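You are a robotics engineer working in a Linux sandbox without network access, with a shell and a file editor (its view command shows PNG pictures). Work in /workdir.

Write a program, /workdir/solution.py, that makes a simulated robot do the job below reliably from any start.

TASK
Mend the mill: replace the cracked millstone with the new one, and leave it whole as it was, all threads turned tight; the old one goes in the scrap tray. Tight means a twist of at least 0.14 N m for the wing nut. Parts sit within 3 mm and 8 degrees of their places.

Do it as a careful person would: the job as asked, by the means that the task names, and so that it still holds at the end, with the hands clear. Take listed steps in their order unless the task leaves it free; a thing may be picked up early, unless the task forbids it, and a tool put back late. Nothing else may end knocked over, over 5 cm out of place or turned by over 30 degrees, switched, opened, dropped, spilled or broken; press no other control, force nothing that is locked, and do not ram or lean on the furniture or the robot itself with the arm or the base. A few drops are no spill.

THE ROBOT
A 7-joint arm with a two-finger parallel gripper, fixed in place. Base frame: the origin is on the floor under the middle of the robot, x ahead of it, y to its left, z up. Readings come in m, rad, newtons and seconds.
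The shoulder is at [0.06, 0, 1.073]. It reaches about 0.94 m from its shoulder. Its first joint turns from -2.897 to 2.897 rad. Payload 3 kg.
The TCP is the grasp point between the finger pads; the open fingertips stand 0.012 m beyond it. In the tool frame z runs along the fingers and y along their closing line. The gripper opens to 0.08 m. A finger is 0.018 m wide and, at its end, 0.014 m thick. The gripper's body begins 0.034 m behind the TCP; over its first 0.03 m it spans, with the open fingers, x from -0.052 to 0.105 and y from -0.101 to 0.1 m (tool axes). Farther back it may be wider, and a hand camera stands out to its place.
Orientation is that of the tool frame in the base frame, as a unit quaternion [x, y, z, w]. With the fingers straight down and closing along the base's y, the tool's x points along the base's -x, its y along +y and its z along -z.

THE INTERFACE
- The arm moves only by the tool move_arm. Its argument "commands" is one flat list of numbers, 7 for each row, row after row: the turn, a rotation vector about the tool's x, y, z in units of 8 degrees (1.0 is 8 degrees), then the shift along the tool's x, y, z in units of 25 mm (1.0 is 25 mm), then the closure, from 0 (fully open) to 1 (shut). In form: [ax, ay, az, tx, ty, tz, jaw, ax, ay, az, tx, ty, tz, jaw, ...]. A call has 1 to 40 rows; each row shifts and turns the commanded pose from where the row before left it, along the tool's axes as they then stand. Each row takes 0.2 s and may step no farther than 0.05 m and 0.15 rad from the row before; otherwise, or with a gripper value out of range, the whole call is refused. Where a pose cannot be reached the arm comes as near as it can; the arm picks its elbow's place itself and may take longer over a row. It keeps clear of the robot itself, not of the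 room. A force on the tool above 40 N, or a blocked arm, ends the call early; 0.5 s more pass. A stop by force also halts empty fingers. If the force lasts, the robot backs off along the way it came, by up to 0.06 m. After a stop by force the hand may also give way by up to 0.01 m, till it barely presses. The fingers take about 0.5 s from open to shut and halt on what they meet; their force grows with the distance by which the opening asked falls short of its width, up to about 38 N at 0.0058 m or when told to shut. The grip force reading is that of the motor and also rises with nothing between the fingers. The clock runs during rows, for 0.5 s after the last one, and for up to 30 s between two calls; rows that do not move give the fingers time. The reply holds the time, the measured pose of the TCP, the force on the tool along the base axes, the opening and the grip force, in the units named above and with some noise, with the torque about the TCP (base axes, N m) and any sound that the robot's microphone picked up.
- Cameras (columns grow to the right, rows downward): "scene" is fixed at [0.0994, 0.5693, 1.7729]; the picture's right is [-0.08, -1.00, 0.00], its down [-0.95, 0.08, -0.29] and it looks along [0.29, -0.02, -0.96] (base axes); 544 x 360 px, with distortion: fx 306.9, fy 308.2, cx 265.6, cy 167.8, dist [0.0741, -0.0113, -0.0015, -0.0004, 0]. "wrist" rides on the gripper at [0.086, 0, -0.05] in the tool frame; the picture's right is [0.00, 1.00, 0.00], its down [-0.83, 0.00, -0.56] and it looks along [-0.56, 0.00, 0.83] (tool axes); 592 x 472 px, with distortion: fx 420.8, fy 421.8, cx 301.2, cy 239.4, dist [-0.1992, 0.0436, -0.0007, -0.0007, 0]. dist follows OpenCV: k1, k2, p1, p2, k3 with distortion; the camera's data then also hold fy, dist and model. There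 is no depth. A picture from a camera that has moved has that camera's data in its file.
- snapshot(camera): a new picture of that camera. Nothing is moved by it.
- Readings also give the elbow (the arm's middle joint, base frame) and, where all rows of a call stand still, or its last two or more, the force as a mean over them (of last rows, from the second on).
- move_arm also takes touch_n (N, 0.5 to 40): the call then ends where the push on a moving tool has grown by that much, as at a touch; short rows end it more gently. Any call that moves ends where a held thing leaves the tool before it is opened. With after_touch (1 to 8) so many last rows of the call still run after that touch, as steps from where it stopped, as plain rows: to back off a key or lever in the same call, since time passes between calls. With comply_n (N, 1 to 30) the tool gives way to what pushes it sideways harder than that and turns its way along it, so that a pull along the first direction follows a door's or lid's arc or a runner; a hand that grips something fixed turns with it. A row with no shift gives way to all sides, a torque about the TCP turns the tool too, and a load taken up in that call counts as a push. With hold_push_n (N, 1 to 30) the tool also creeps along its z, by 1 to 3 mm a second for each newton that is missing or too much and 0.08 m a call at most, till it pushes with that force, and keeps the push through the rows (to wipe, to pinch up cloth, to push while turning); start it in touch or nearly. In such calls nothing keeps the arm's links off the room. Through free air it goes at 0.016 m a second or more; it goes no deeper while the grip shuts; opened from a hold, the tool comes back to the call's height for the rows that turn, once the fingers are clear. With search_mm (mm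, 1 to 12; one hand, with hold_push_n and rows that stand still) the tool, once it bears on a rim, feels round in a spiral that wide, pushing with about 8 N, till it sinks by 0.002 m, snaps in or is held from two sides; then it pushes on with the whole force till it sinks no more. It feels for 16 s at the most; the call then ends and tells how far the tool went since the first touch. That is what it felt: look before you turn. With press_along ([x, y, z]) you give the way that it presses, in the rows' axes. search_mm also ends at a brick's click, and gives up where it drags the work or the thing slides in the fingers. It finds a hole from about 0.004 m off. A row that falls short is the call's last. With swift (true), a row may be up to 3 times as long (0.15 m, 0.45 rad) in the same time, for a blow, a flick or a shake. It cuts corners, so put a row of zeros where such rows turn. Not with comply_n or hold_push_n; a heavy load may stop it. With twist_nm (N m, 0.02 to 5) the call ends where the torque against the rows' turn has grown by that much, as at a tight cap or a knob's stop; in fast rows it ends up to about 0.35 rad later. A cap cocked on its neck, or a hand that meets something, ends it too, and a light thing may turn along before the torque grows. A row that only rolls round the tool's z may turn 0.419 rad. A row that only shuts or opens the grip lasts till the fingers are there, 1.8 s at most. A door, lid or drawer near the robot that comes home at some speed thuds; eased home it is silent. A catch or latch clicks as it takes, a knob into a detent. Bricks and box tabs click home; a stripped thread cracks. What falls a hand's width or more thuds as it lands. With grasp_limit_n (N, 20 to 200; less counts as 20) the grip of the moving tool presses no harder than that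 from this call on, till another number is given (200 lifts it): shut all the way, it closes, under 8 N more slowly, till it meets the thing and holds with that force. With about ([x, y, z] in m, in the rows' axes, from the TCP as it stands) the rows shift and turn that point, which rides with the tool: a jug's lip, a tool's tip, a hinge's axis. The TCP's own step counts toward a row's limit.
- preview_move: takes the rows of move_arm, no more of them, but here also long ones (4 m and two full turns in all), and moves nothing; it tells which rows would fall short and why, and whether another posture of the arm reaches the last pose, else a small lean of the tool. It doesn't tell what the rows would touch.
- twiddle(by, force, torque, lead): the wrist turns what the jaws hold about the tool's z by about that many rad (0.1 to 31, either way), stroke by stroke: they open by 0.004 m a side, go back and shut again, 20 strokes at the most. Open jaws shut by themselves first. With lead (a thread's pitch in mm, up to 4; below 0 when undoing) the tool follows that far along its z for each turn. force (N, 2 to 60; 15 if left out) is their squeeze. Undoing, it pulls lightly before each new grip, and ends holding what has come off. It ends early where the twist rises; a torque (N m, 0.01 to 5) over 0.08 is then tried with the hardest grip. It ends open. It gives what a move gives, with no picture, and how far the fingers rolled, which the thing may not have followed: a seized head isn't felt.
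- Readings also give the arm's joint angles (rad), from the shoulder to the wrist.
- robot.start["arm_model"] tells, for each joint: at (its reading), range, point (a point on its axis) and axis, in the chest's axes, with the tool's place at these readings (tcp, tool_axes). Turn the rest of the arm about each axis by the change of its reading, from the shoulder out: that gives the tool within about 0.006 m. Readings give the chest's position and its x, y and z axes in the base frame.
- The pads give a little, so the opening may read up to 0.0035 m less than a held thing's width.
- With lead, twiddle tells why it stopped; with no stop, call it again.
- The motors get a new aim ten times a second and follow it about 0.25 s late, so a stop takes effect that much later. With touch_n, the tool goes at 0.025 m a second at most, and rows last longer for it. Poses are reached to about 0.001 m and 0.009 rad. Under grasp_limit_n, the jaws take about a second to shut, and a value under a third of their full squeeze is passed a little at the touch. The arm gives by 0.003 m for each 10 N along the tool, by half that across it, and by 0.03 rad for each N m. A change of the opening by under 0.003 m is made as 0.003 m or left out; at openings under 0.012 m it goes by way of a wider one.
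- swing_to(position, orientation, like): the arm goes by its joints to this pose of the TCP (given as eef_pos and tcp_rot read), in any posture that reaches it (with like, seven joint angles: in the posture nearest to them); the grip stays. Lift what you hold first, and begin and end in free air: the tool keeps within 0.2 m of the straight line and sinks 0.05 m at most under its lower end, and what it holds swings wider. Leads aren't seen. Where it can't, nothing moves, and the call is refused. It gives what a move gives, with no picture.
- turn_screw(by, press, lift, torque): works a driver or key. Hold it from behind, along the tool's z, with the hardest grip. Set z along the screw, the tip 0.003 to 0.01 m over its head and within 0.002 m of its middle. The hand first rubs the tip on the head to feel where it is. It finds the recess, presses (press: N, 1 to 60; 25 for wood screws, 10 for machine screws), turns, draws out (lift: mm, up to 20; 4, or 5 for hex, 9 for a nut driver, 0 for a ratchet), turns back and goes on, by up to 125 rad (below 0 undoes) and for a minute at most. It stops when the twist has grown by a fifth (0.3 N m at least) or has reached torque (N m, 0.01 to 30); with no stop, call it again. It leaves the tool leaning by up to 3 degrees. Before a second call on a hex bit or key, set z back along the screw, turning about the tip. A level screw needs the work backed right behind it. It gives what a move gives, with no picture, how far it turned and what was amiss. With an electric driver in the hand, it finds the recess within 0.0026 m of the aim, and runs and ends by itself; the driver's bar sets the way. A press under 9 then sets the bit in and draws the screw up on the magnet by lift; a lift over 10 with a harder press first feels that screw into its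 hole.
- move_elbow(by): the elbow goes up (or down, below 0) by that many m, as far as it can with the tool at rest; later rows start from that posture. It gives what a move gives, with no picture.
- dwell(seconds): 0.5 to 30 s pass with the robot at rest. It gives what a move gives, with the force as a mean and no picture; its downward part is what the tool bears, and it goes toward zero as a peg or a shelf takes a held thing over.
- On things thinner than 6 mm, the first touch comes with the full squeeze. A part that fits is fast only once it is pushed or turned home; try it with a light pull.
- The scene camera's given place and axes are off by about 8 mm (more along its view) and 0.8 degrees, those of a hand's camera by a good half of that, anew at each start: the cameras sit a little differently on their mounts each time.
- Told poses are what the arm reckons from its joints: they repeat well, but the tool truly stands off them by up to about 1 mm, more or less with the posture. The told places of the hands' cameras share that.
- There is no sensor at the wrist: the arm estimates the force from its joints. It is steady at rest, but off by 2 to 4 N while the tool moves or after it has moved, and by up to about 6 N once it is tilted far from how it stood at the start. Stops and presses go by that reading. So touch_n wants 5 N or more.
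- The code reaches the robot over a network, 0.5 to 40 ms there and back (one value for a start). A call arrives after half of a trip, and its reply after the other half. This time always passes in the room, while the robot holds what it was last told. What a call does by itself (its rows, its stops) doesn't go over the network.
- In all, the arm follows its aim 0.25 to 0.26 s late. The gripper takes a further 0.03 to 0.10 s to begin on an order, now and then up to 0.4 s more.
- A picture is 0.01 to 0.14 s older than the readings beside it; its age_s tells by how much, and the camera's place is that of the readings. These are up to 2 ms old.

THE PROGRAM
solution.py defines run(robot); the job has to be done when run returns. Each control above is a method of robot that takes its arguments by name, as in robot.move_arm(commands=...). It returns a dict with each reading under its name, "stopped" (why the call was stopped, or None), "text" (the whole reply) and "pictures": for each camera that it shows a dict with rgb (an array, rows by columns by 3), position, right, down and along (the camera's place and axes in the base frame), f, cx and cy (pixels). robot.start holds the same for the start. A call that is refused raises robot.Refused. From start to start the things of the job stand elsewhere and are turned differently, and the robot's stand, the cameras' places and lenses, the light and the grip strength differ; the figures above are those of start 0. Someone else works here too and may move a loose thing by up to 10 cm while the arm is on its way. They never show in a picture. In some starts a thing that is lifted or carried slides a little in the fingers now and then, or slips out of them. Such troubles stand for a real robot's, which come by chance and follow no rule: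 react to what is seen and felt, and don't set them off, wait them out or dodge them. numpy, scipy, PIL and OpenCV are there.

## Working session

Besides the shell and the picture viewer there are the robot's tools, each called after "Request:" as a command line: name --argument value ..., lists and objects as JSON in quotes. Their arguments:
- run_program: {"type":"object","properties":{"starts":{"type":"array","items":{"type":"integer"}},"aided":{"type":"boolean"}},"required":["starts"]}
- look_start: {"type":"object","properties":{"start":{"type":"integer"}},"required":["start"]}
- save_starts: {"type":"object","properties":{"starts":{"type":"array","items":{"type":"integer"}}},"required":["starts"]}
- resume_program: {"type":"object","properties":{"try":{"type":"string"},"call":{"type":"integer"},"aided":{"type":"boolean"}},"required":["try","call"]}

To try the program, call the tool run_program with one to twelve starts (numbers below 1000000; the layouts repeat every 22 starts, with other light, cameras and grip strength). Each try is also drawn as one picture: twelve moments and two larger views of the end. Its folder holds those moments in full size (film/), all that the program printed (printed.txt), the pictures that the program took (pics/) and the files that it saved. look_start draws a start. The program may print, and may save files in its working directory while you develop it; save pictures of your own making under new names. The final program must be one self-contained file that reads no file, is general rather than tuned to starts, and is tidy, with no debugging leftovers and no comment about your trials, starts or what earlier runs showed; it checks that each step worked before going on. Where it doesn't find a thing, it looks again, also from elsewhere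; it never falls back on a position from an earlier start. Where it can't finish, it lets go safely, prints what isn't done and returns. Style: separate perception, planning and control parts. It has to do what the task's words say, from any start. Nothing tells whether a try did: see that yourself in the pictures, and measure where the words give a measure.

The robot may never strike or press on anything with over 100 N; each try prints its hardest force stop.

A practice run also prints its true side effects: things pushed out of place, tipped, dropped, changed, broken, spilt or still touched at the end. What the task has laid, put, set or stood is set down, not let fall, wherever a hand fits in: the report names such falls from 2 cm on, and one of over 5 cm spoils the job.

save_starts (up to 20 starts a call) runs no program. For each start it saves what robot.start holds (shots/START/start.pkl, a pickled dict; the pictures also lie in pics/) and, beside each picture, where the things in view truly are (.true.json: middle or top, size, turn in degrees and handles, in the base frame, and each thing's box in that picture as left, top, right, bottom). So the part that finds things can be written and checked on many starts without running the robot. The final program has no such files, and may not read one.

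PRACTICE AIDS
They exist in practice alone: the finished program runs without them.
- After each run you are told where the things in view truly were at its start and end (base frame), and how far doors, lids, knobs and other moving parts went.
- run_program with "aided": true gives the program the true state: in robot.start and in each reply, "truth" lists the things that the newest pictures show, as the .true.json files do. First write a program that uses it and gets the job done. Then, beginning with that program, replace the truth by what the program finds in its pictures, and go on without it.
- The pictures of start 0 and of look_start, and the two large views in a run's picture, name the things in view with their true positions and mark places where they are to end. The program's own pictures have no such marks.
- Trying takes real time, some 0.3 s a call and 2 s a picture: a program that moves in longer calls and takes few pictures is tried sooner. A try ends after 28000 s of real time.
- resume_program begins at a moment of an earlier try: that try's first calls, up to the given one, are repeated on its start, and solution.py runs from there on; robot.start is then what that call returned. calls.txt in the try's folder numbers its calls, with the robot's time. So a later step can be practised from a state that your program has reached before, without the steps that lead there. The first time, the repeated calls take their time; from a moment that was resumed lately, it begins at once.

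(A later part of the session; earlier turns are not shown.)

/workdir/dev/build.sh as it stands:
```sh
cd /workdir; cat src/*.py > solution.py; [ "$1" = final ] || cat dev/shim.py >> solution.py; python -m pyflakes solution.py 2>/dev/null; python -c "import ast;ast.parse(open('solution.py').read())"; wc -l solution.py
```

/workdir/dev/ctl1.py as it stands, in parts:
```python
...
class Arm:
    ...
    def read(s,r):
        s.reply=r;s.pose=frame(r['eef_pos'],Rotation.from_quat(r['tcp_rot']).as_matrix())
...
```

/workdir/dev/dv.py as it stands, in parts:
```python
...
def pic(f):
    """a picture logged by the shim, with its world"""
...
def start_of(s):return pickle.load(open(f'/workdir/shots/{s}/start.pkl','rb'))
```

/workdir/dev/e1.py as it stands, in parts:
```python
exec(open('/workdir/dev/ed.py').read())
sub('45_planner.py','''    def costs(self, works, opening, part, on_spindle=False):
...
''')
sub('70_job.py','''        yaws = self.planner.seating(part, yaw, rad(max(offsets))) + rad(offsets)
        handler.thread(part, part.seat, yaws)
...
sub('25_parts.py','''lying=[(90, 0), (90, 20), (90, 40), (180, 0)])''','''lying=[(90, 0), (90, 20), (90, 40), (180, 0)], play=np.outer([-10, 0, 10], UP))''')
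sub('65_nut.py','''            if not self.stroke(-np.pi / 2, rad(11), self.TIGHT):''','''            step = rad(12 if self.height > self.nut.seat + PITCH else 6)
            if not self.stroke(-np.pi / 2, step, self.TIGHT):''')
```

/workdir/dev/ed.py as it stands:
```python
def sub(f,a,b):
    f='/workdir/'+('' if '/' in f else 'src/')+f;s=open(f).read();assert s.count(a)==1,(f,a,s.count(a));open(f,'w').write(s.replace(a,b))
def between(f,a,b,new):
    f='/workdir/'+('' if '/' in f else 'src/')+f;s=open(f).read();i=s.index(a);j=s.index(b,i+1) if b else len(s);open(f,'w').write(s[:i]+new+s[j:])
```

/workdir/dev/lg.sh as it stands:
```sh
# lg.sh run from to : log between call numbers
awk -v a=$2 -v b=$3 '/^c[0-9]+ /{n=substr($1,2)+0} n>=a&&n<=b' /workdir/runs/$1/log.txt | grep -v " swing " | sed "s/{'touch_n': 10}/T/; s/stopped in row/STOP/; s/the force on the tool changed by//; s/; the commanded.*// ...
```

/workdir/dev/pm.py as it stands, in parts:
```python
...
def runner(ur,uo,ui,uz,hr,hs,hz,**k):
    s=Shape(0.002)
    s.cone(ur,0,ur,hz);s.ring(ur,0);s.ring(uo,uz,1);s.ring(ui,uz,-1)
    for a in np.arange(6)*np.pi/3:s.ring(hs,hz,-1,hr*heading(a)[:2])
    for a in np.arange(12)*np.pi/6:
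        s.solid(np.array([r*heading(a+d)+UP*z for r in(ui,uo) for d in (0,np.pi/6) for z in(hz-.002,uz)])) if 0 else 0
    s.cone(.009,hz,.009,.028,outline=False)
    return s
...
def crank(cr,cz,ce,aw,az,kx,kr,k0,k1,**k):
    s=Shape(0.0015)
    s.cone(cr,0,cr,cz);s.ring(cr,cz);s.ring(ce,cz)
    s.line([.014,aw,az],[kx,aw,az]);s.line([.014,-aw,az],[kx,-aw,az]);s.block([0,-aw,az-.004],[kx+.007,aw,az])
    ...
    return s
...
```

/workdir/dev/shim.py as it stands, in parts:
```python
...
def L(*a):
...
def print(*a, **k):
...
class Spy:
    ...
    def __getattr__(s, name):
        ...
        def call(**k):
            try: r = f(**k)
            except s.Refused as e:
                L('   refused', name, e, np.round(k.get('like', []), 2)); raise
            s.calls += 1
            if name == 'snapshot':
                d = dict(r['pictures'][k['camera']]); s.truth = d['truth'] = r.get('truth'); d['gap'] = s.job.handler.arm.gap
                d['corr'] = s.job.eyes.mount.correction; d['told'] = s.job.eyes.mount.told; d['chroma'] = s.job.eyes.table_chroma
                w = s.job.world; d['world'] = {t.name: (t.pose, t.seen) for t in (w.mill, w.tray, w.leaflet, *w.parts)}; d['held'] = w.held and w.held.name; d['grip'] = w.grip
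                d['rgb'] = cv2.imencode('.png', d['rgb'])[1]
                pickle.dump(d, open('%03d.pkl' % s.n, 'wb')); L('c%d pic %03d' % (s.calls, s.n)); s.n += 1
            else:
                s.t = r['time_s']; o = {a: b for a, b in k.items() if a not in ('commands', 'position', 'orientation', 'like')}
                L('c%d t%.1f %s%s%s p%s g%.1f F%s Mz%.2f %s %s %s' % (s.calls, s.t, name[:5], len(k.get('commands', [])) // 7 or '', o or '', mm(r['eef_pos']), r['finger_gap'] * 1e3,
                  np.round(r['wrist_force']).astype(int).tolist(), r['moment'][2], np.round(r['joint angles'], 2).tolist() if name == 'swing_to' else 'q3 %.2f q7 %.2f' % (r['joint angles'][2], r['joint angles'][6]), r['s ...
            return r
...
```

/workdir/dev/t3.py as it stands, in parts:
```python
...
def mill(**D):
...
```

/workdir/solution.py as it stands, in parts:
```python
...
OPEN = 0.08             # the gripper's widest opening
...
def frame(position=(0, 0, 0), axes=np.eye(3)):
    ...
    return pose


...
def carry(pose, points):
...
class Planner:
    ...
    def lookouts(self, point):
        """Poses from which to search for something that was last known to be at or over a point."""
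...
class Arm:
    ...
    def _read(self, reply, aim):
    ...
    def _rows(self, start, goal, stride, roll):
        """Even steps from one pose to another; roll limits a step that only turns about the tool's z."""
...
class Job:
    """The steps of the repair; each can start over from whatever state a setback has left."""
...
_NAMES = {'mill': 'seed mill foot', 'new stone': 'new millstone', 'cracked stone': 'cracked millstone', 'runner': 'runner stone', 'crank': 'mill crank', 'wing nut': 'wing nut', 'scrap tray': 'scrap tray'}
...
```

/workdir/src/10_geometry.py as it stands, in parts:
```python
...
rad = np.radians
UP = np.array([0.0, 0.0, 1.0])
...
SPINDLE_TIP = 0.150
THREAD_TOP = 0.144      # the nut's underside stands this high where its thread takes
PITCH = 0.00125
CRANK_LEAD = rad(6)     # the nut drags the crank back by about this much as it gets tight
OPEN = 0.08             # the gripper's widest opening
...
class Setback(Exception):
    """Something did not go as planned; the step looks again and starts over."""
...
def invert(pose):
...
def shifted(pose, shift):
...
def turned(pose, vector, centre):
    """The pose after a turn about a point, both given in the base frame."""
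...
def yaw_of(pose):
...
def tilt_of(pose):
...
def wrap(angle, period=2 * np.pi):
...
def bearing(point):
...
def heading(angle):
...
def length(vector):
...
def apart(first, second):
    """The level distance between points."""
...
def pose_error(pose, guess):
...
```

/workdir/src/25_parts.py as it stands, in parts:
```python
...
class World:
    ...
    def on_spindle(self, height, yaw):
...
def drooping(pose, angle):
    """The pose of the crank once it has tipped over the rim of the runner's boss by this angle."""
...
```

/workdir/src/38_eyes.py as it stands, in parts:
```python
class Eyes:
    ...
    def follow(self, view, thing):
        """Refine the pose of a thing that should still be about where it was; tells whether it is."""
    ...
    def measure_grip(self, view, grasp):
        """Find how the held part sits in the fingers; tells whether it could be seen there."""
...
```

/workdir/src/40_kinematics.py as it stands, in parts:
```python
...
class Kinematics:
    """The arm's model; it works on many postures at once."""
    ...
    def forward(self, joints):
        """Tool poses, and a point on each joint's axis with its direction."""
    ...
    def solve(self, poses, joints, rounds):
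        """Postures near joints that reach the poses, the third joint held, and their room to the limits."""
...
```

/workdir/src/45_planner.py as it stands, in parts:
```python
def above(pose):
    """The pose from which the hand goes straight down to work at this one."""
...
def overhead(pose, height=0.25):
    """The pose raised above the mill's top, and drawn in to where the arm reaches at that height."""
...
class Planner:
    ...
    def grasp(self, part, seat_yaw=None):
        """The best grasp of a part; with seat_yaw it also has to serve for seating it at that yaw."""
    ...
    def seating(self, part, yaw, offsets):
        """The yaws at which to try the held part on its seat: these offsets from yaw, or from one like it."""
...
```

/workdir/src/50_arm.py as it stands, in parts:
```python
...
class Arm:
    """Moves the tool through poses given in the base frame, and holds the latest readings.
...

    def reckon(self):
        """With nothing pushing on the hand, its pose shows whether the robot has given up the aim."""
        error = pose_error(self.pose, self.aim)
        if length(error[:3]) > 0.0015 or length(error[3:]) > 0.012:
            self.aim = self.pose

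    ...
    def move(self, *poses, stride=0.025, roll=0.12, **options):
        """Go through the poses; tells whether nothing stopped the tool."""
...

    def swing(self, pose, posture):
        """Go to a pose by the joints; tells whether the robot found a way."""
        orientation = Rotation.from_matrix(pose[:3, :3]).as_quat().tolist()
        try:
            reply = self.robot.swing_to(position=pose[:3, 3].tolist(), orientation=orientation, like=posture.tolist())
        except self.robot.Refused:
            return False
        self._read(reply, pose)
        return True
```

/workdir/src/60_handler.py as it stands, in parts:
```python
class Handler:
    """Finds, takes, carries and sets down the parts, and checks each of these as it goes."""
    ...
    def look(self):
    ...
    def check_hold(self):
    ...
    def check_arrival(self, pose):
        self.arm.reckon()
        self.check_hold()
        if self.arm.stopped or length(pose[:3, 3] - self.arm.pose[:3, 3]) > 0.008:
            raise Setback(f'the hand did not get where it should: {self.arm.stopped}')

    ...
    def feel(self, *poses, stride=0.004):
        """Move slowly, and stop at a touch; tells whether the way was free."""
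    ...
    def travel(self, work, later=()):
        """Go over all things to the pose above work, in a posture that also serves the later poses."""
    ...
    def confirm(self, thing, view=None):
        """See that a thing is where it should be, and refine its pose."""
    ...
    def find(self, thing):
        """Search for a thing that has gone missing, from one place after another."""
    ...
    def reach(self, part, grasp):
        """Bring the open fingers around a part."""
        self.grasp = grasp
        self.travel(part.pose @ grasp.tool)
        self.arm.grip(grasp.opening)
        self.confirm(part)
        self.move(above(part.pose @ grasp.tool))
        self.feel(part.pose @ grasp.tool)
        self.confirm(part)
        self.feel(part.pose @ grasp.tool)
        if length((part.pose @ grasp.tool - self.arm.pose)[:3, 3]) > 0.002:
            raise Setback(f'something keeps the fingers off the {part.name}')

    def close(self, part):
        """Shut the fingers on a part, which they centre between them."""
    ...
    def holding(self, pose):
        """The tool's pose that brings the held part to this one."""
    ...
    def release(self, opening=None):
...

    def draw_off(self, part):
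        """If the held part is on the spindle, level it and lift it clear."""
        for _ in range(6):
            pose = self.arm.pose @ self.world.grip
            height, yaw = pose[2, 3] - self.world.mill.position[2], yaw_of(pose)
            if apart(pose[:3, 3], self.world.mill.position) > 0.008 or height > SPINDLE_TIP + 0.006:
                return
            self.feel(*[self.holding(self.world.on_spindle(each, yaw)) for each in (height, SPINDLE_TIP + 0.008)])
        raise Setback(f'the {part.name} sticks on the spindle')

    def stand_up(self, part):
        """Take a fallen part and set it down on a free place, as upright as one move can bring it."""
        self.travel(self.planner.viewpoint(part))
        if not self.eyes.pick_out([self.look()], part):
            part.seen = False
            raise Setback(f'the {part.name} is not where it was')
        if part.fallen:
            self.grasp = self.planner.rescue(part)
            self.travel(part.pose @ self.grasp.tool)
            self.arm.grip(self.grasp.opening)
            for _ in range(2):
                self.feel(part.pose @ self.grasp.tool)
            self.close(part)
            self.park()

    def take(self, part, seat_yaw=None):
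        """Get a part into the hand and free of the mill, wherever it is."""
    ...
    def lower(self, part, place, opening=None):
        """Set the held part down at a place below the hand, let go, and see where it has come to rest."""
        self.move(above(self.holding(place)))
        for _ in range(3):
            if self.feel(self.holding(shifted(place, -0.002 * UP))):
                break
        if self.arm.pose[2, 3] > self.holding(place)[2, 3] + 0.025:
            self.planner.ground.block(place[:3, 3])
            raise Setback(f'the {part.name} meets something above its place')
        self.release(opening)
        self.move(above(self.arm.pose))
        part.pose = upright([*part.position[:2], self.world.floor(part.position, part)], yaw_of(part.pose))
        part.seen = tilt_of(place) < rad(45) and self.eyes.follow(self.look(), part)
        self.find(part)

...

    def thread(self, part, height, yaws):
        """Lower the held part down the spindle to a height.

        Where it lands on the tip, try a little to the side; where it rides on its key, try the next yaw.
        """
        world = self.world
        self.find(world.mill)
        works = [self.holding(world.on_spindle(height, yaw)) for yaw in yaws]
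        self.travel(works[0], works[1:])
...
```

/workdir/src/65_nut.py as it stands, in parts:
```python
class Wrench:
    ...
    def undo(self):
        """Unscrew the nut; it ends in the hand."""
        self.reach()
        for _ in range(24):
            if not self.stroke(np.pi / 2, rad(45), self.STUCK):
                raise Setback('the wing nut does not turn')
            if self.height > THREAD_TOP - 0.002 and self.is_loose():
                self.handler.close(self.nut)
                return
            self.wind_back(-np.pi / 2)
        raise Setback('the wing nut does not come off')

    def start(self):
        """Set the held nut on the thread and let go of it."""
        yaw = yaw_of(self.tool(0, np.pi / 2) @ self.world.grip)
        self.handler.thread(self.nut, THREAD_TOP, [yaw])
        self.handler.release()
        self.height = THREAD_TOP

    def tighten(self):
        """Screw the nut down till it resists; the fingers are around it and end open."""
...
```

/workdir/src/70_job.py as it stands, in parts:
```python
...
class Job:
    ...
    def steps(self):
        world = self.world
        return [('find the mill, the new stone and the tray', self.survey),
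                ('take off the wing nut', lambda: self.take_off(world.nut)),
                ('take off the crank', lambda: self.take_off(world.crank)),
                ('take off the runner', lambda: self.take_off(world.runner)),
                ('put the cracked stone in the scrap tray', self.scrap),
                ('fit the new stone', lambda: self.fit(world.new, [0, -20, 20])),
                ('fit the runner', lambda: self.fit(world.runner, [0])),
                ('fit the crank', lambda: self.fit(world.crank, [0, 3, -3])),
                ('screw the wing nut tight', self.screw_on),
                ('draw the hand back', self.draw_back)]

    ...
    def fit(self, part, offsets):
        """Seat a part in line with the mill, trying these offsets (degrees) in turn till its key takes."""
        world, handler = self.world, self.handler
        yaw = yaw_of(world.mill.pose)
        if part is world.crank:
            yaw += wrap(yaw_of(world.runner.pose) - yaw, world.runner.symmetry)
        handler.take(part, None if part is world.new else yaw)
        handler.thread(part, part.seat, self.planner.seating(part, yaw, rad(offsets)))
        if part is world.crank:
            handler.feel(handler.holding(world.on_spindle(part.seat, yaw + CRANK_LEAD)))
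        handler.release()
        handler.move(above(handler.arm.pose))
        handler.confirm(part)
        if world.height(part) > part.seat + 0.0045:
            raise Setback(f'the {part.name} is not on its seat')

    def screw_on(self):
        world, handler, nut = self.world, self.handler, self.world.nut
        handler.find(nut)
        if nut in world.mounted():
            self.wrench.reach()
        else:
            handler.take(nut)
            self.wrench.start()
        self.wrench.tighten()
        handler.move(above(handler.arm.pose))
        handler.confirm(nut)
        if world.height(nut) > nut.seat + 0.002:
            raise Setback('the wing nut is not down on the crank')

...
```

```bash
cd /workdir && cat > dev/t2.py <<'E'
exec(open('/workdir/dev/dv.py').read())
for s,r,n,q3,q7 in [(15,'030_start15',13,.16,1.21),(15,'030_start15',12,-.02,1.26),(15,'030_start15',15,0,1.25),(4,'029_start4',13,-.02,1.42),(4,'029_start4',15,-.2,1.47),(4,'030_start4',40,-.01,1.39),(4,'030_start4',38,-.01,1.45),(4,'030_start4',39,-.04,1.46)]:
    v=pic('/workdir/runs/%s/%03d.pkl'%(r,n));K=Kinematics(start_of(s));T=v.tool
    j,room=K.solve(T[None],np.array([[bearing(T[:3,3]),.8,q3,1.2,0,1.2,q7]]),30)
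    _,pts,_=K.forward(j)
    print(r,n,T[:3,3],'lean %.0f'%np.degrees(np.arccos(-T[2,2])),j[0],room,'wrist dist %.3f'%length(pts[0,5]-pts[0,1]),'tcp dist %.3f'%length(T[:3,3]-[.06,0,1.073]))
print(K.points,K.axes,K.zero)
E
OMP_NUM_THREADS=1 python dev/t2.py; bash dev/lg.sh 030_start15 172 186; grep -h " swing " runs/0{27,29,30}*/log.txt | sed 's/.*\] g.*\[\(.*\)\].*/\1/' | awk -F, '{print $4}' | sort -n | head -5
```

```text
030_start15 13 [0.653  0.5212 0.8944] lean 11 [0.6316 1.2691 0.16   0.4765 0.0258 1.4843 1.208 ] [-0.0235] wrist dist 0.719 tcp dist 0.809
030_start15 12 [0.6545 0.5227 0.93  ] lean 0 [ 0.7306  1.0185 -0.02    0.8442  0.0184  1.2796  1.2581] [0.3442] wrist dist 0.707 tcp dist 0.804
030_start15 15 [0.6556 0.5235 0.8719] lean 1 [ 0.7233  1.1112  0.      0.8223 -0.0115  1.223   1.2371] [0.3223] wrist dist 0.708 tcp dist 0.818
029_start4 13 [0.4963 0.6746 0.8747] lean 2 [ 1.0084  1.266  -0.02    0.5316 -0.0044  1.3612  1.4217] [0.0316] wrist dist 0.719 tcp dist 0.828
029_start4 15 [0.498  0.6758 0.8696] lean 13 [ 1.1203  1.2339 -0.2     0.6306 -0.0432  1.2886  1.4745] [0.1306] wrist dist 0.717 tcp dist 0.831
030_start4 40 [0.4972 0.6758 0.8715] lean 2 [ 1.0086  1.2726 -0.01    0.5294 -0.0301  1.35    1.388 ] [0.0294] wrist dist 0.719 tcp dist 0.830
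030_start4 38 [0.4953 0.6751 0.8784] lean 0 [ 1.0032  1.1841 -0.01    0.6754  0.0039  1.2824  1.4518] [0.1754] wrist dist 0.716 tcp dist 0.827
030_start4 39 [0.4975 0.6789 0.93  ] lean 13 [ 1.0658  1.0943 -0.04    0.7274 -0.1997  1.2875  1.4617] [0.2274] wrist dist 0.713 tcp dist 0.820
[[ 0.0601  0.      1.073 ]
 [ 0.0601  0.      1.073 ]
 [-0.0993 -0.0775  1.3346]
 [-0.0353 -0.0534  1.3808]
 [ 0.3094  0.0938  1.2632]
 [ 0.3094  0.0938  1.2632]
 [ 0.3899  0.1292  1.1562]] [[ 0.      0.      1.    ]
 [-0.4376  0.8992  0.    ]
 [-0.5043 -0.2454  0.8279]
 [-0.3799  0.9241  0.0425]
 [ 0.7966  0.3501 -0.4928]
 [-0.4024  0.9155  0.    ]
 [-0.0004 -0.0002 -1.    ]] [ 0.4527 -0.5955 -0.0759  2.6806 -0.0489  1.0559  0.4145]
c172 t240.0 move_6 p[624.6 501.7 1013.0] g36.3 F[2, 0, 2] Mz0.14  
##### take off the crank: the hand did not get where it should: None
c174 t242.4 move_3 p[655.0 523.4 930.3] g36.3 F[0, 0, -1] Mz0.11  
c175 t243.1 move_1 p[655.0 523.3 930.1] g36.3 F[1, -1, 0] Mz0.12  
c176 pic 014
      SEE crank q0.84 [612.3 547.2 867.7] yaw[-29.8] tilt[13.0] ERR [0.4 -1.2 -1.1] yaw [0.2] truetilt 12  
c177 t244.8 move_1 p[655.2 523.1 930.2] g36.3 F[2, 0, 4] Mz0.09  
c178 t248.3 move_15T p[655.1 523.3 871.9] g36.3 F[1, -1, 2] Mz0.28  
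c179 pic 015
      SEE crank q0.85 [612.6 547.0 867.6] yaw[-29.9] tilt[12.6] ERR [0.5 -1.4 -1.0] yaw [0.1] truetilt 12  
c180 t251.2 move_1T p[655.1 523.3 872.0] g36.3 F[1, 0, 0] Mz0.28  
c181 t252.1 move_1 p[655.1 523.3 872.0] g13.2 F[0, 0, 0] Mz0.28  
c182 t255.0 move_12T p[654.1 524.4 912.6] g13.2 F[2, 0, 1] Mz-0.14  
c183 t256.9 move_4 p[629.2 503.4 989.7] g13.2 F[3, -1, -2] Mz0.01  
c185 t260.9 move_7 p[406.0 493.6 835.5] g13.2 F[1, 0, 0] Mz0.01  
c186 pic 016
      SEE crank q0.81 [361.0 505.3 820.4] yaw[-15.6] tilt[1.1] ERR [0.5 -0.7 -0.8] yaw [-0.6] truetilt 1 slip [-0.3 -0.5 0.7] [0.3 -1.1 0.4] 
 0.59
 0.96
 1.01
 1.01
 1.02
```

```bash
cd /workdir && cat src/10_geometry.py src/50_arm.py > solution.py && cat >> solution.py <<'E'

def run(robot):
    arm = Arm(robot); arm.opening = 0
    T = arm.pose.copy(); t = heading(bearing(T[:3, 3]) + np.pi / 2); r = heading(bearing(T[:3, 3]))
    def show(tag, goal):
        e = arm.pose[:3, 3] - goal[:3, 3]
        print('%-16s err tan %.2f rad %.2f z %.2f  rot %s  %s' % (tag, 1e3 * e @ t, 1e3 * e @ r, 1e3 * e[2], np.round(np.degrees(pose_error(arm.pose, goal)[3:]), 2), (arm.stopped or '')[:30]), np.round(arm.joints, 3))
    def go(tag, goal, **k):
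        arm.move(goal, stride=0.004, roll=0.06, touch_n=10, **k); show(tag, goal)
    go('null', T); go('null', T)
    for d in (0.5, 1, 2, 0, -0.5, -1, -2, 0):
        go('tan %.1f' % d, shifted(T, 1e-3 * d * t))
    for a in (4, 0, -4, 0):
        g = turned(T, rad(a) * UP, T[:3, 3]); go('yaw %d' % a, g); go('  again', g)
    for z in (-8, 0, 10, 0, -8):
        g = shifted(T, 1e-3 * z * UP); go('z %d' % z, g); go('  again', g)
    for d in (3, -3, 3):
        g = shifted(T, 1e-3 * d * t - 0.008 * UP); go('side %d' % d, g); go('  again', g)
        h = shifted(g, -0.03 * UP); arm.move(h, stride=0.004, roll=0.06, touch_n=10); show('  down', g)
        h = arm.aim; go('  null', h)
        go('  up', g); go('  again', g)
E
```

```text
(no output)
```

Request:
resume_program --try "030_start15" --call 345 --aided true

```text
start 15: the program ran to its end; ended at 520 s after 46 calls; force stops 0; side effects: quern bed is still touched; picture: runs/031_start15/film.png
truly, at the start (base frame, m): seed mill foot middle [0.614, 0.548, 0.815], turned -31.0 degrees; new millstone middle [0.415, 0.669, 0.75], turned -178.0 degrees; runner stone middle [0.614, 0.548, 0.856], turned -31.0 degrees; mill crank middle [0.649, 0.526, 0.887], turned -31.0 degrees; wing nut middle [0.614, 0.548, 0.888], turned -31.0 degrees; cracked millstone middle [0.614, 0.548, 0.832], turned -31.0 degrees; scrap tray top [0.785, 0.375, 0.744], turned -45.0 degrees
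truly, at the end (base frame, m): seed mill foot middle [0.613, 0.547, 0.815], turned -31.0 degrees; new millstone middle [0.611, 0.55, 0.905], turned -96.0 degrees; runner stone middle [0.426, 0.282, 0.754], turned -38.0 degrees; mill crank middle [0.399, 0.496, 0.764], turned -15.0 degrees; wing nut middle [0.571, 0.354, 0.752], turned -29.0 degrees; cracked millstone middle [0.786, 0.376, 0.754], turned 83.0 degrees; seed mill leaflet middle [0.729, 0.779, 0.873], turned -49.0 degrees; scrap tray middle [0.785, 0.375, 0.752], turned -45.0 degrees
rad -0.08 z -0.20  rot [0.16 0.15 0.14]   [0.614 0.817 0.065 1.354 0.923 0.925 1.33 ]
z -8             err tan 1.77 rad 0.49 z 0.40  rot [0.16 0.15 0.14]   [0.613 0.831 0.068 1.349 0.927 0.918 1.323]
  again          err tan 1.84 rad 0.56 z 0.10  rot [0.16 0.15 0.14]   [0.613 0.831 0.068 1.349 0.927 0.918 1.323]
side 3           err tan 1.67 rad 0.26 z -0.50  rot [0.25 0.08 0.1 ]   [0.616 0.829 0.07  1.353 0.927 0.913 1.323]
  again          err tan 1.60 rad 0.19 z -0.60  rot [0.16 0.15 0.14]   [0.616 0.829 0.07  1.353 0.927 0.913 1.323]
  down           err tan 1.67 rad 0.83 z -11.40  rot [0.16 0.15 0.14]  stopped in row 6: the force on [0.613 0.85  0.075 1.346 0.93  0.904 1.312]
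  null           err tan -0.00 rad -0.42 z 0.00  rot [ 0.09 -0.06 -0.04]   [0.613 0.848 0.075 1.349 0.93  0.901 1.311]
  up             err tan 0.25 rad -0.44 z -0.30  rot [0.16 0.15 0.14]   [0.611 0.827 0.073 1.356 0.925 0.913 1.323]
  again          err tan 0.18 rad -0.51 z -0.40  rot [0.16 0.15 0.14]   [0.611 0.827 0.073 1.356 0.925 0.913 1.321]
side -3          err tan 0.45 rad -0.41 z -0.70  rot [0.16 0.15 0.14]   [0.604 0.833 0.072 1.349 0.923 0.922 1.319]
  again          err tan 0.52 rad -0.34 z -0.60  rot [0.16 0.15 0.14]   [0.604 0.831 0.072 1.349 0.923 0.922 1.319]
  down           err tan 1.94 rad -0.21 z -27.20  rot [0.16 0.15 0.14]  stopped in row 8: the force on [0.6   0.876 0.082 1.339 0.932 0.895 1.292]
  null           err tan -0.28 rad -0.14 z 0.40  rot [0. 0. 0.]   [0.6   0.874 0.082 1.339 0.932 0.897 1.29 ]
  up             err tan -0.82 rad -0.26 z 0.90  rot [-0.27  0.06 -0.04]   [0.602 0.829 0.072 1.349 0.909 0.922 1.332]
  again          err tan -0.68 rad -0.27 z 0.70  rot [-0.27  0.06 -0.04]   [0.602 0.829 0.072 1.349 0.909 0.922 1.33 ]
side 3           err tan -0.24 rad 0.06 z 0.50  rot [-0.27  0.06 -0.04]   [0.611 0.827 0.075 1.353 0.911 0.913 1.335]
  again          err tan -0.31 rad -0.01 z 0.80  rot [-0.27  0.06 -0.04]   [0.611 0.827 0.075 1.351 0.911 0.913 1.335]
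  down           err tan -0.31 rad -0.30 z -11.50  rot [-0.27  0.06 -0.04]  stopped in row 6: the force on [0.607 0.846 0.08  1.349 0.915 0.901 1.321]
  null           err tan 0.00 rad 0.00 z 0.00  rot [0. 0. 0.]   [0.607 0.846 0.08  1.349 0.915 0.901 1.321]
  up             err tan 0.32 rad 0.06 z -0.10  rot [ 0.29 -0.03 -0.02]   [0.604 0.827 0.084 1.358 0.918 0.906 1.325]
  again          err tan 0.18 rad 0.06 z -0.30  rot [ 0.29 -0.03 -0.02]   [0.604 0.827 0.084 1.358 0.918 0.906 1.325]
```

```bash
cd /workdir && head -32 runs/031_start15/printed.txt | cut -c1-140; bash dev/build.sh; grep -n "def seating" -A8 src/45_planner.py | head -12
```

```text
null             err tan 1.91 rad 0.20 z -0.20  rot [-0.02  0.15  0.06]   [0.621 0.819 0.054 1.349 0.927 0.93  1.335]
null             err tan 1.91 rad 0.20 z -0.50  rot [-0.02  0.15  0.06]   [0.621 0.819 0.054 1.349 0.927 0.93  1.335]
tan 0.5          err tan 1.41 rad 0.20 z -0.40  rot [-0.02  0.15  0.06]   [0.621 0.819 0.054 1.349 0.927 0.93  1.335]
tan 1.0          err tan 2.54 rad 0.55 z 0.30  rot [-0.02  0.15  0.06]   [0.623 0.817 0.054 1.349 0.927 0.929 1.337]
tan 2.0          err tan 1.47 rad 0.62 z -0.10  rot [-0.02  0.15  0.06]   [0.623 0.819 0.054 1.349 0.927 0.929 1.337]
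tan 0.0          err tan 2.05 rad 0.20 z -0.40  rot [-0.02  0.15  0.06]   [0.621 0.819 0.054 1.349 0.927 0.93  1.335]
tan -0.5         err tan 2.41 rad 0.49 z 0.20  rot [-0.02  0.15  0.06]   [0.621 0.819 0.054 1.349 0.925 0.93  1.337]
tan -1.0         err tan 1.43 rad 0.56 z 0.00  rot [-0.02  0.15  0.06]   [0.62  0.819 0.054 1.347 0.925 0.932 1.335]
tan -2.0         err tan 2.57 rad 0.56 z -0.10  rot [-0.02  0.15  0.06]   [0.62  0.819 0.054 1.347 0.925 0.932 1.335]
tan 0.0          err tan 2.41 rad 0.70 z -0.50  rot [-0.02  0.15  0.06]   [0.621 0.82  0.054 1.347 0.925 0.93  1.337]
yaw 4            err tan 2.12 rad 0.70 z 0.00  rot [ 0.46  0.08 -0.09]   [0.607 0.845 0.059 1.302 0.899 0.993 1.307]
  again          err tan 2.05 rad 0.63 z 0.00  rot [ 0.36  0.02 -0.2 ]   [0.609 0.843 0.059 1.302 0.899 0.993 1.307]
yaw 0            err tan 1.91 rad 0.49 z -0.30  rot [-0.04  0.23  0.27]   [0.62  0.82  0.056 1.346 0.922 0.934 1.335]
  again          err tan 1.98 rad 0.56 z -0.10  rot [-0.    0.21  0.36]   [0.62  0.82  0.056 1.346 0.922 0.934 1.335]
yaw -4           err tan 2.26 rad 0.27 z -0.50  rot [-0.01  0.33  0.41]   [0.628 0.796 0.058 1.395 0.955 0.866 1.358]
  again          err tan 1.98 rad 0.27 z -0.10  rot [-0.01  0.33  0.41]   [0.628 0.796 0.058 1.395 0.955 0.866 1.358]
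yaw 0            err tan 2.12 rad 0.13 z -0.20  rot [0.25 0.08 0.1 ]   [0.616 0.817 0.063 1.354 0.927 0.925 1.328]
  again          err tan 2.33 rad 0.06 z -0.40  rot [0.16 0.15 0.14]   [0.616 0.817 0.061 1.354 0.927 0.925 1.33 ]
z -8             err tan 1.98 rad 0.41 z 0.00  rot [0.16 0.15 0.14]   [0.614 0.831 0.065 1.349 0.929 0.92  1.321]
  again          err tan 2.12 rad 0.41 z -0.20  rot [0.16 0.15 0.14]   [0.616 0.831 0.065 1.349 0.929 0.92  1.321]
z 0              err tan 2.19 rad 0.34 z -0.20  rot [0.16 0.15 0.14]   [0.616 0.817 0.063 1.353 0.925 0.925 1.33 ]
  again          err tan 2.19 rad 0.34 z -0.40  rot [0.16 0.15 0.14]   [0.616 0.819 0.063 1.353 0.925 0.925 1.33 ]
z 10             err tan 2.20 rad 0.63 z -0.10  rot [0.25 0.08 0.1 ]   [0.616 0.803 0.061 1.353 0.918 0.935 1.344]
  again          err tan 2.27 rad 0.56 z -0.40  rot [0.16 0.15 0.14]   [0.616 0.803 0.061 1.353 0.918 0.935 1.344]
z 0              err tan 2.12 rad -0.15 z -0.60  rot [0.18 0.18 0.07]   [0.613 0.817 0.066 1.356 0.925 0.925 1.33 ]
  again          err tan 2.05 rad -0.08 z -0.20  rot [0.16 0.15 0.14]   [0.614 0.817 0.065 1.354 0.923 0.925 1.33 ]
z -8             err tan 1.77 rad 0.49 z 0.40  rot [0.16 0.15 0.14]   [0.613 0.831 0.068 1.349 0.927 0.918 1.323]
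  again          err tan 1.84 rad 0.56 z 0.10  rot [0.16 0.15 0.14]   [0.613 0.831 0.068 1.349 0.927 0.918 1.323]
side 3           err tan 1.67 rad 0.26 z -0.50  rot [0.25 0.08 0.1 ]   [0.616 0.829 0.07  1.353 0.927 0.913 1.323]
  again          err tan 1.60 rad 0.19 z -0.60  rot [0.16 0.15 0.14]   [0.616 0.829 0.07  1.353 0.927 0.913 1.323]
  down           err tan 1.67 rad 0.83 z -11.40  rot [0.16 0.15 0.14]  stopped in row 6: the force on [0.613 0.85  0.075 1.346 0.93  0.904 1
  null           err tan -0.00 rad -0.42 z 0.00  rot [ 0.09 -0.06 -0.04]   [0.613 0.848 0.075 1.349 0.93  0.901 1.311]
1689 solution.py
94:    def seating(self, part, yaw, offsets):
95-        """The yaws at which to try the held part on its seat: these offsets from yaw, or from one like it."""
96-        yaws = yaw + np.arange(0, 2 * np.pi - 1e-6, part.symmetry)
97-        first, *later = [[self.world.on_spindle(part.seat, each + offset) @ invert(self.world.grip) for each in yaws]
98-                         for offset in offsets]
99-        costs = self.costs(first, part.grasps[0].opening, part, True, later)
100-        return self.cheapest(yaws, costs + (part is not self.world.new) * (yaws != yaw), 'the spindle') + offsets
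101-
102-    def parking(self, part, tool, opening):
```

```bash
cd /workdir && cat > dev/e2.py <<'E'
exec(open('/workdir/dev/ed.py').read())
sub('10_geometry.py',"CRANK_LEAD = rad(6)     # the nut drags the crank back by about this much as it gets tight","CRANK_LEAD = rad(9)     # the nut drags the crank back by about this much as it gets tight\nCRANK_DROOP = rad(12)   # the crank tips by this much while no nut holds it down")
sub('50_arm.py','''    def reckon(self):
        """With nothing pushing on the hand, its pose shows whether the robot has given up the aim."""
        error = pose_error(self.pose, self.aim)
        if length(error[:3]) > 0.0015 or length(error[3:]) > 0.012:
''','''    def reckon(self, slack):
        """With nothing pushing on the hand, count the next rows from its pose if that is over slack off the aim."""
        error = pose_error(self.pose, self.aim)
        if length(error[:3]) > slack or length(error[3:]) > 0.012:
''')
sub('60_handler.py','''        self.arm.reckon()
        self.check_hold()
        if self.arm.stopped or''','''        self.arm.reckon(0.002)
        self.check_hold()
        if self.arm.stopped or''')
sub('60_handler.py','''    def swing(self, pose, posture):
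        """Go by''','''    def hover(self, pose):
        """Feel the way to a pose in free air, and make up for what the hand then stands off it."""
        self.feel(pose)
        self.arm.reckon(0.0009)
        self.feel(pose)

    def withdraw(self, pose):
        """Move away toward a pose, as far as the arm gets."""
        self.arm.move(pose)
        self.check_arrival(self.arm.pose)

    def swing(self, pose, posture):
        """Go by''')
sub('60_handler.py','''        self.confirm(part)
        self.feel(part.pose @ grasp.tool)
        if length((part.pose @ grasp.tool - self.arm.pose)[:3, 3]) > 0.002:''','''        self.confirm(part)
        self.hover(part.pose @ grasp.tool)
        if length((part.pose @ grasp.tool - self.arm.pose)[:3, 3]) > 0.0025:''')
between('60_handler.py','    def draw_off(','    def stand_up(','''    def draw_off(self, part):
        """If the held part is on the spindle, level it, lift it clear and bring it out from over the mill."""
        world = self.world
        for _ in range(6):
            part.pose = self.arm.pose @ world.grip
            if apart(part.position, world.mill.position) > 0.008:
                return
            if world.height(part) > SPINDLE_TIP + 0.006:
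                return self.withdraw(overhead(shifted(self.arm.pose, -0.12 * heading(bearing(part.position)))))
            self.feel(*[self.holding(world.on_spindle(height, yaw_of(part.pose)))
                        for height in (world.height(part), SPINDLE_TIP + 0.009)])
        raise Setback(f'the {part.name} sticks on the spindle')

''')
sub('60_handler.py','''        self.release(opening)
        self.move(above(self.arm.pose))
''','''        self.release(opening)
        self.withdraw(above(self.arm.pose))
''')
between('60_handler.py','    def thread(',None,'''    def thread(self, part, height, yaws, bearer):
        """Lower the held part down the spindle to a height, in line with the thing that is to bear it.

        Where it rides on its key, try the next yaw; once all are tried, or where it catches
        higher up, try a little to the side.
        """
        world = self.world
        self.find(world.mill)
        works = [self.holding(world.on_spindle(height, yaw)) for yaw in yaws]
        self.travel(works[0], works[1:])
        view = self.look()
        seen = self.eyes.measure_grip(view, self.grasp)
        self.confirm(world.mill, view)
        if bearer is not world.mill:
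            self.eyes.follow(view, bearer)
        centre = aside = (bearer.position - world.mill.position) * [1, 1, 0]
        lowest, rides, misses = np.inf, 0, 0
        for attempt in range(16):
            slip = pose_error(world.grip, invert(self.grasp.tool))
            if not seen or length(slip[:3]) > 0.008 or abs(slip[4]) > rad(10):
                break
            now = world.height(part)
            if now < height + 0.002:
                return
            start = min(max(now + 0.003, height + 0.009), SPINDLE_TIP + 0.004)
            if now > SPINDLE_TIP - 0.012:
                start = SPINDLE_TIP + 0.004
            if attempt:
                self.feel(shifted(self.arm.aim, (start - now) * UP))
                if now < lowest - 0.003:
                    lowest, centre = now, aside
                rides += now < height + 0.008
                if now >= height + 0.008 or rides % len(yaws) == 0:
                    misses += 1
                    aside = centre + (0.0006 + 0.00012 * misses) * heading(2.4 * misses)
            top, bottom = (shifted(self.holding(world.on_spindle(level, yaws[rides % len(yaws)])), aside)
                           for level in (start, height - 0.001))
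            if start > SPINDLE_TIP:
                self.hover(top)
            self.feel(top)
            self.feel(bottom)
            seen = self.eyes.measure_grip(self.look(), self.grasp)
        raise Setback(f'the {part.name} did not go down the spindle')


''')
sub('65_nut.py',"self.handler.thread(self.nut, THREAD_TOP, [yaw])","self.handler.thread(self.nut, THREAD_TOP, [yaw], self.world.mill)")
sub('65_nut.py','''                self.handler.close(self.nut)
''','''                self.handler.close(self.nut)
                self.world.crank.pose = drooping(self.world.crank.pose, CRANK_DROOP - tilt_of(self.world.crank.pose))
''')
sub('70_job.py','''        yaw = yaw_of(world.mill.pose)
        if part is world.crank:
            yaw += wrap(yaw_of(world.runner.pose) - yaw, world.runner.symmetry)
        handler.take(part, None if part is world.new else yaw)
        handler.thread(part, part.seat, self.planner.seating(part, yaw, rad(offsets)))
''','''        yaw, bearer = yaw_of(world.mill.pose), world.runner if part is world.crank else world.mill
        yaw += wrap(yaw_of(bearer.pose) - yaw, bearer.symmetry)
        handler.take(part, None if part is world.new else yaw)
        handler.thread(part, part.seat, self.planner.seating(part, yaw, rad(offsets)), bearer)
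''')
sub('70_job.py','''        handler.release()
        handler.move(above(handler.arm.pose))''','''        handler.release()
        handler.withdraw(above(handler.arm.pose))''')
sub('70_job.py','''        self.wrench.tighten()
        handler.move(above(handler.arm.pose))''','''        self.wrench.tighten()
        handler.withdraw(above(handler.arm.pose))''')
sub('70_job.py',"self.fit(world.crank, [0, 3, -3])","self.fit(world.crank, [0])")
sub('dev/shim.py',"""                L('c%d t%.1f %s%s%s p%s""","""                L('c%d t%.1f %s%s%s p%s""")
E
python dev/e2.py && bash dev/build.sh && tail -5 src/60_handler.py && head -3 src/65_nut.py; grep -n "^c1[45][0-9]" runs/030_start7/log.txt | cut -c1-110; grep -n "=====" runs/030_start7/log.txt
```

```text
1715 solution.py
            self.feel(bottom)
            seen = self.eyes.measure_grip(self.look(), self.grasp)
        raise Setback(f'the {part.name} did not go down the spindle')


class Wrench:
    """Turns the wing nut on the spindle by half-turn strokes of the wrist."""

147:c140 t202.5 move_3 p[659.7 -0.7 898.0] g16.0 F[-1, 0, 2] Mz-0.02 q3 0.30 q7 -2.30  
148:c141 t203.3 move_1 p[659.7 -0.7 898.0] g16.0 F[-1, 0, 3] Mz-0.03 q3 0.30 q7 -2.30  
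149:c142 t204.8 move_5{'touch_n': 10} p[659.1 -0.1 911.2] g16.0 F[-2, 1, -1] Mz-0.10 q3 0.31 q7 -2.31  
150:c143 t205.7 move_2{'touch_n': 10} p[659.5 -0.1 911.9] g16.0 F[-1, 1, -1] Mz-0.09 q3 0.31 q7 -2.31  
151:c144 t207.4 move_4 p[658.7 0.4 988.2] g16.0 F[0, 2, -1] Mz0.05 q3 0.34 q7 -2.34  
152:c145 t209.2 swing p[605.4 210.4 990.2] g16.0 F[1, 0, 1] Mz-0.07 [0.35, 0.2, 0.02, 2.03, -0.01, 0.92, -2.41
153:c146 t211.1 move_7 p[606.1 210.1 836.1] g16.0 F[-3, 1, 2] Mz0.06 q3 0.04 q7 -2.39  
154:c147 pic 010
156:c148 t212.5 move_1 p[605.9 210.3 836.2] g16.0 F[-3, 1, 2] Mz0.07 q3 0.04 q7 -2.39  
157:c149 t217.2 move_21{'touch_n': 10} p[606.0 210.5 754.0] g16.0 F[-1, 0, 1] Mz-0.07 q3 0.02 q7 -2.39  
158:c150 t218.6 move_1 p[606.0 210.5 754.0] g60.1 F[-1, 0, 0] Mz-0.07 q3 0.02 q7 -2.39  
159:c151 t220.0 move_4 p[605.3 210.7 833.6] g60.1 F[0, -1, 0] Mz-0.07 q3 0.04 q7 -2.38  
160:c152 pic 011
163:c153 t222.6 move_8 p[604.8 209.8 989.7] g60.1 F[0, -1, -1] Mz-0.12 q3 0.04 q7 -2.40  
164:c154 t224.4 swing p[613.7 160.1 989.7] g60.1 F[0, -1, 1] Mz-0.13 [0.42, 0.2, -0.15, 2.01, 0.05, 0.99, -1.5
165:c155 t226.3 swing p[619.5 108.8 990.4] g60.1 F[0, 1, 0] Mz0.00 [0.63, 0.22, -0.47, 2.01, 0.14, 1.02, -0.67
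166:c156 t228.2 swing p[624.6 56.3 990.1] g60.1 F[-1, 0, -1] Mz0.00 [0.71, 0.24, -0.65, 2.02, 0.18, 1.03, 0.21
167:c157 t230.1 swing p[628.1 7.5 989.2] g60.1 F[-1, 0, 0] Mz-0.03 [0.87, 0.28, -0.9, 2.03, 0.27, 1.01, 1.07] 
168:c158 t231.9 swing p[631.1 -37.6 990.2] g60.1 F[0, 0, 2] Mz-0.06 [1.04, 0.39, -1.18, 2.06, 0.44, 0.97, 1.86
169:c159 t233.0 move_3 p[631.0 -37.9 930.0] g60.1 F[-2, 0, 1] Mz0.14 q3 -1.04 q7 1.78  
1:===== find the mill, the new stone and the tray
27:===== take off the wing nut
162:===== take off the crank
192:===== take off the runner
220:===== put the cracked stone in the scrap tray
248:===== fit the new stone
297:===== fit the runner
326:===== fit the crank
358:===== screw the wing nut tight
658:===== draw the hand back
```

```bash
cd /workdir && cat > dev/e3.py <<'E'
exec(open('/workdir/dev/ed.py').read())
sub('60_handler.py','''            start = min(max(now + 0.003, height + 0.009), SPINDLE_TIP + 0.004)
            if now > SPINDLE_TIP - 0.012:
                start = SPINDLE_TIP + 0.004
''','''            start = SPINDLE_TIP + 0.004 if now > SPINDLE_TIP - 0.012 else max(now + 0.003, height + 0.009)
''')
E
python dev/e3.py; cat > dev/drop1.py <<'E'

# ---- experiment: drop each part as it leaves the mill, look, go on
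class Next(Exception): pass
_wd = Handler.withdraw
def _withdraw(self, pose):
    part = self.world.held
    if not part: return _wd(self, pose)
    arm = self.arm; rng = np.random.default_rng(int(abs(arm.pose[0, 3] * 1e6)) + SEED)
    rows = np.array(arm._rows(arm.aim, pose, 0.025, 0.12)); k = rng.integers(0, len(rows))
    rows[k:, 6] = 0; arm.opening = OPEN
    arm._read(arm.robot.move_arm(commands=rows.ravel().tolist()), pose); arm.robot.dwell(seconds=4)
    self.world.held = None; part.seen = False; part.pose = frame([0, 0, 0]); mill = self.world.mill; out = '?'
    for n, lookout in enumerate(self.planner.lookouts(mill.position)[:3]):
        self.travel(lookout); self.look()
        for x in arm.robot.truth:
            if x['name'] == _NAMES[part.name]: out = '%s tilt %s' % (np.round(carry(invert(mill.pose), x['centre']) * 1e3), x.get('tilt'))
    print('DROP', part.name, 'row', k, 'pics', arm.robot.n - 3, out)
    raise Next
Handler.withdraw = _withdraw
_att = Job.attempt
def _attempt(self, name, step):
    try: return _att(self, name, step)
    except Next: return True
Job.attempt = _attempt
_steps = Job.steps
Job.steps = lambda self: _steps(self)[:5]
SEED = 1
E
bash dev/build.sh; cat dev/drop1.py >> solution.py; head -3 runs/031_start15/calls.txt; tail -2 runs/031_start15/calls.txt
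```

```text
1713 solution.py
1 1.8 s swing_to
2 3.6 s swing_to
3 3.6 s snapshot
390 518.9 s move_arm
391 519.6 s move_arm
```

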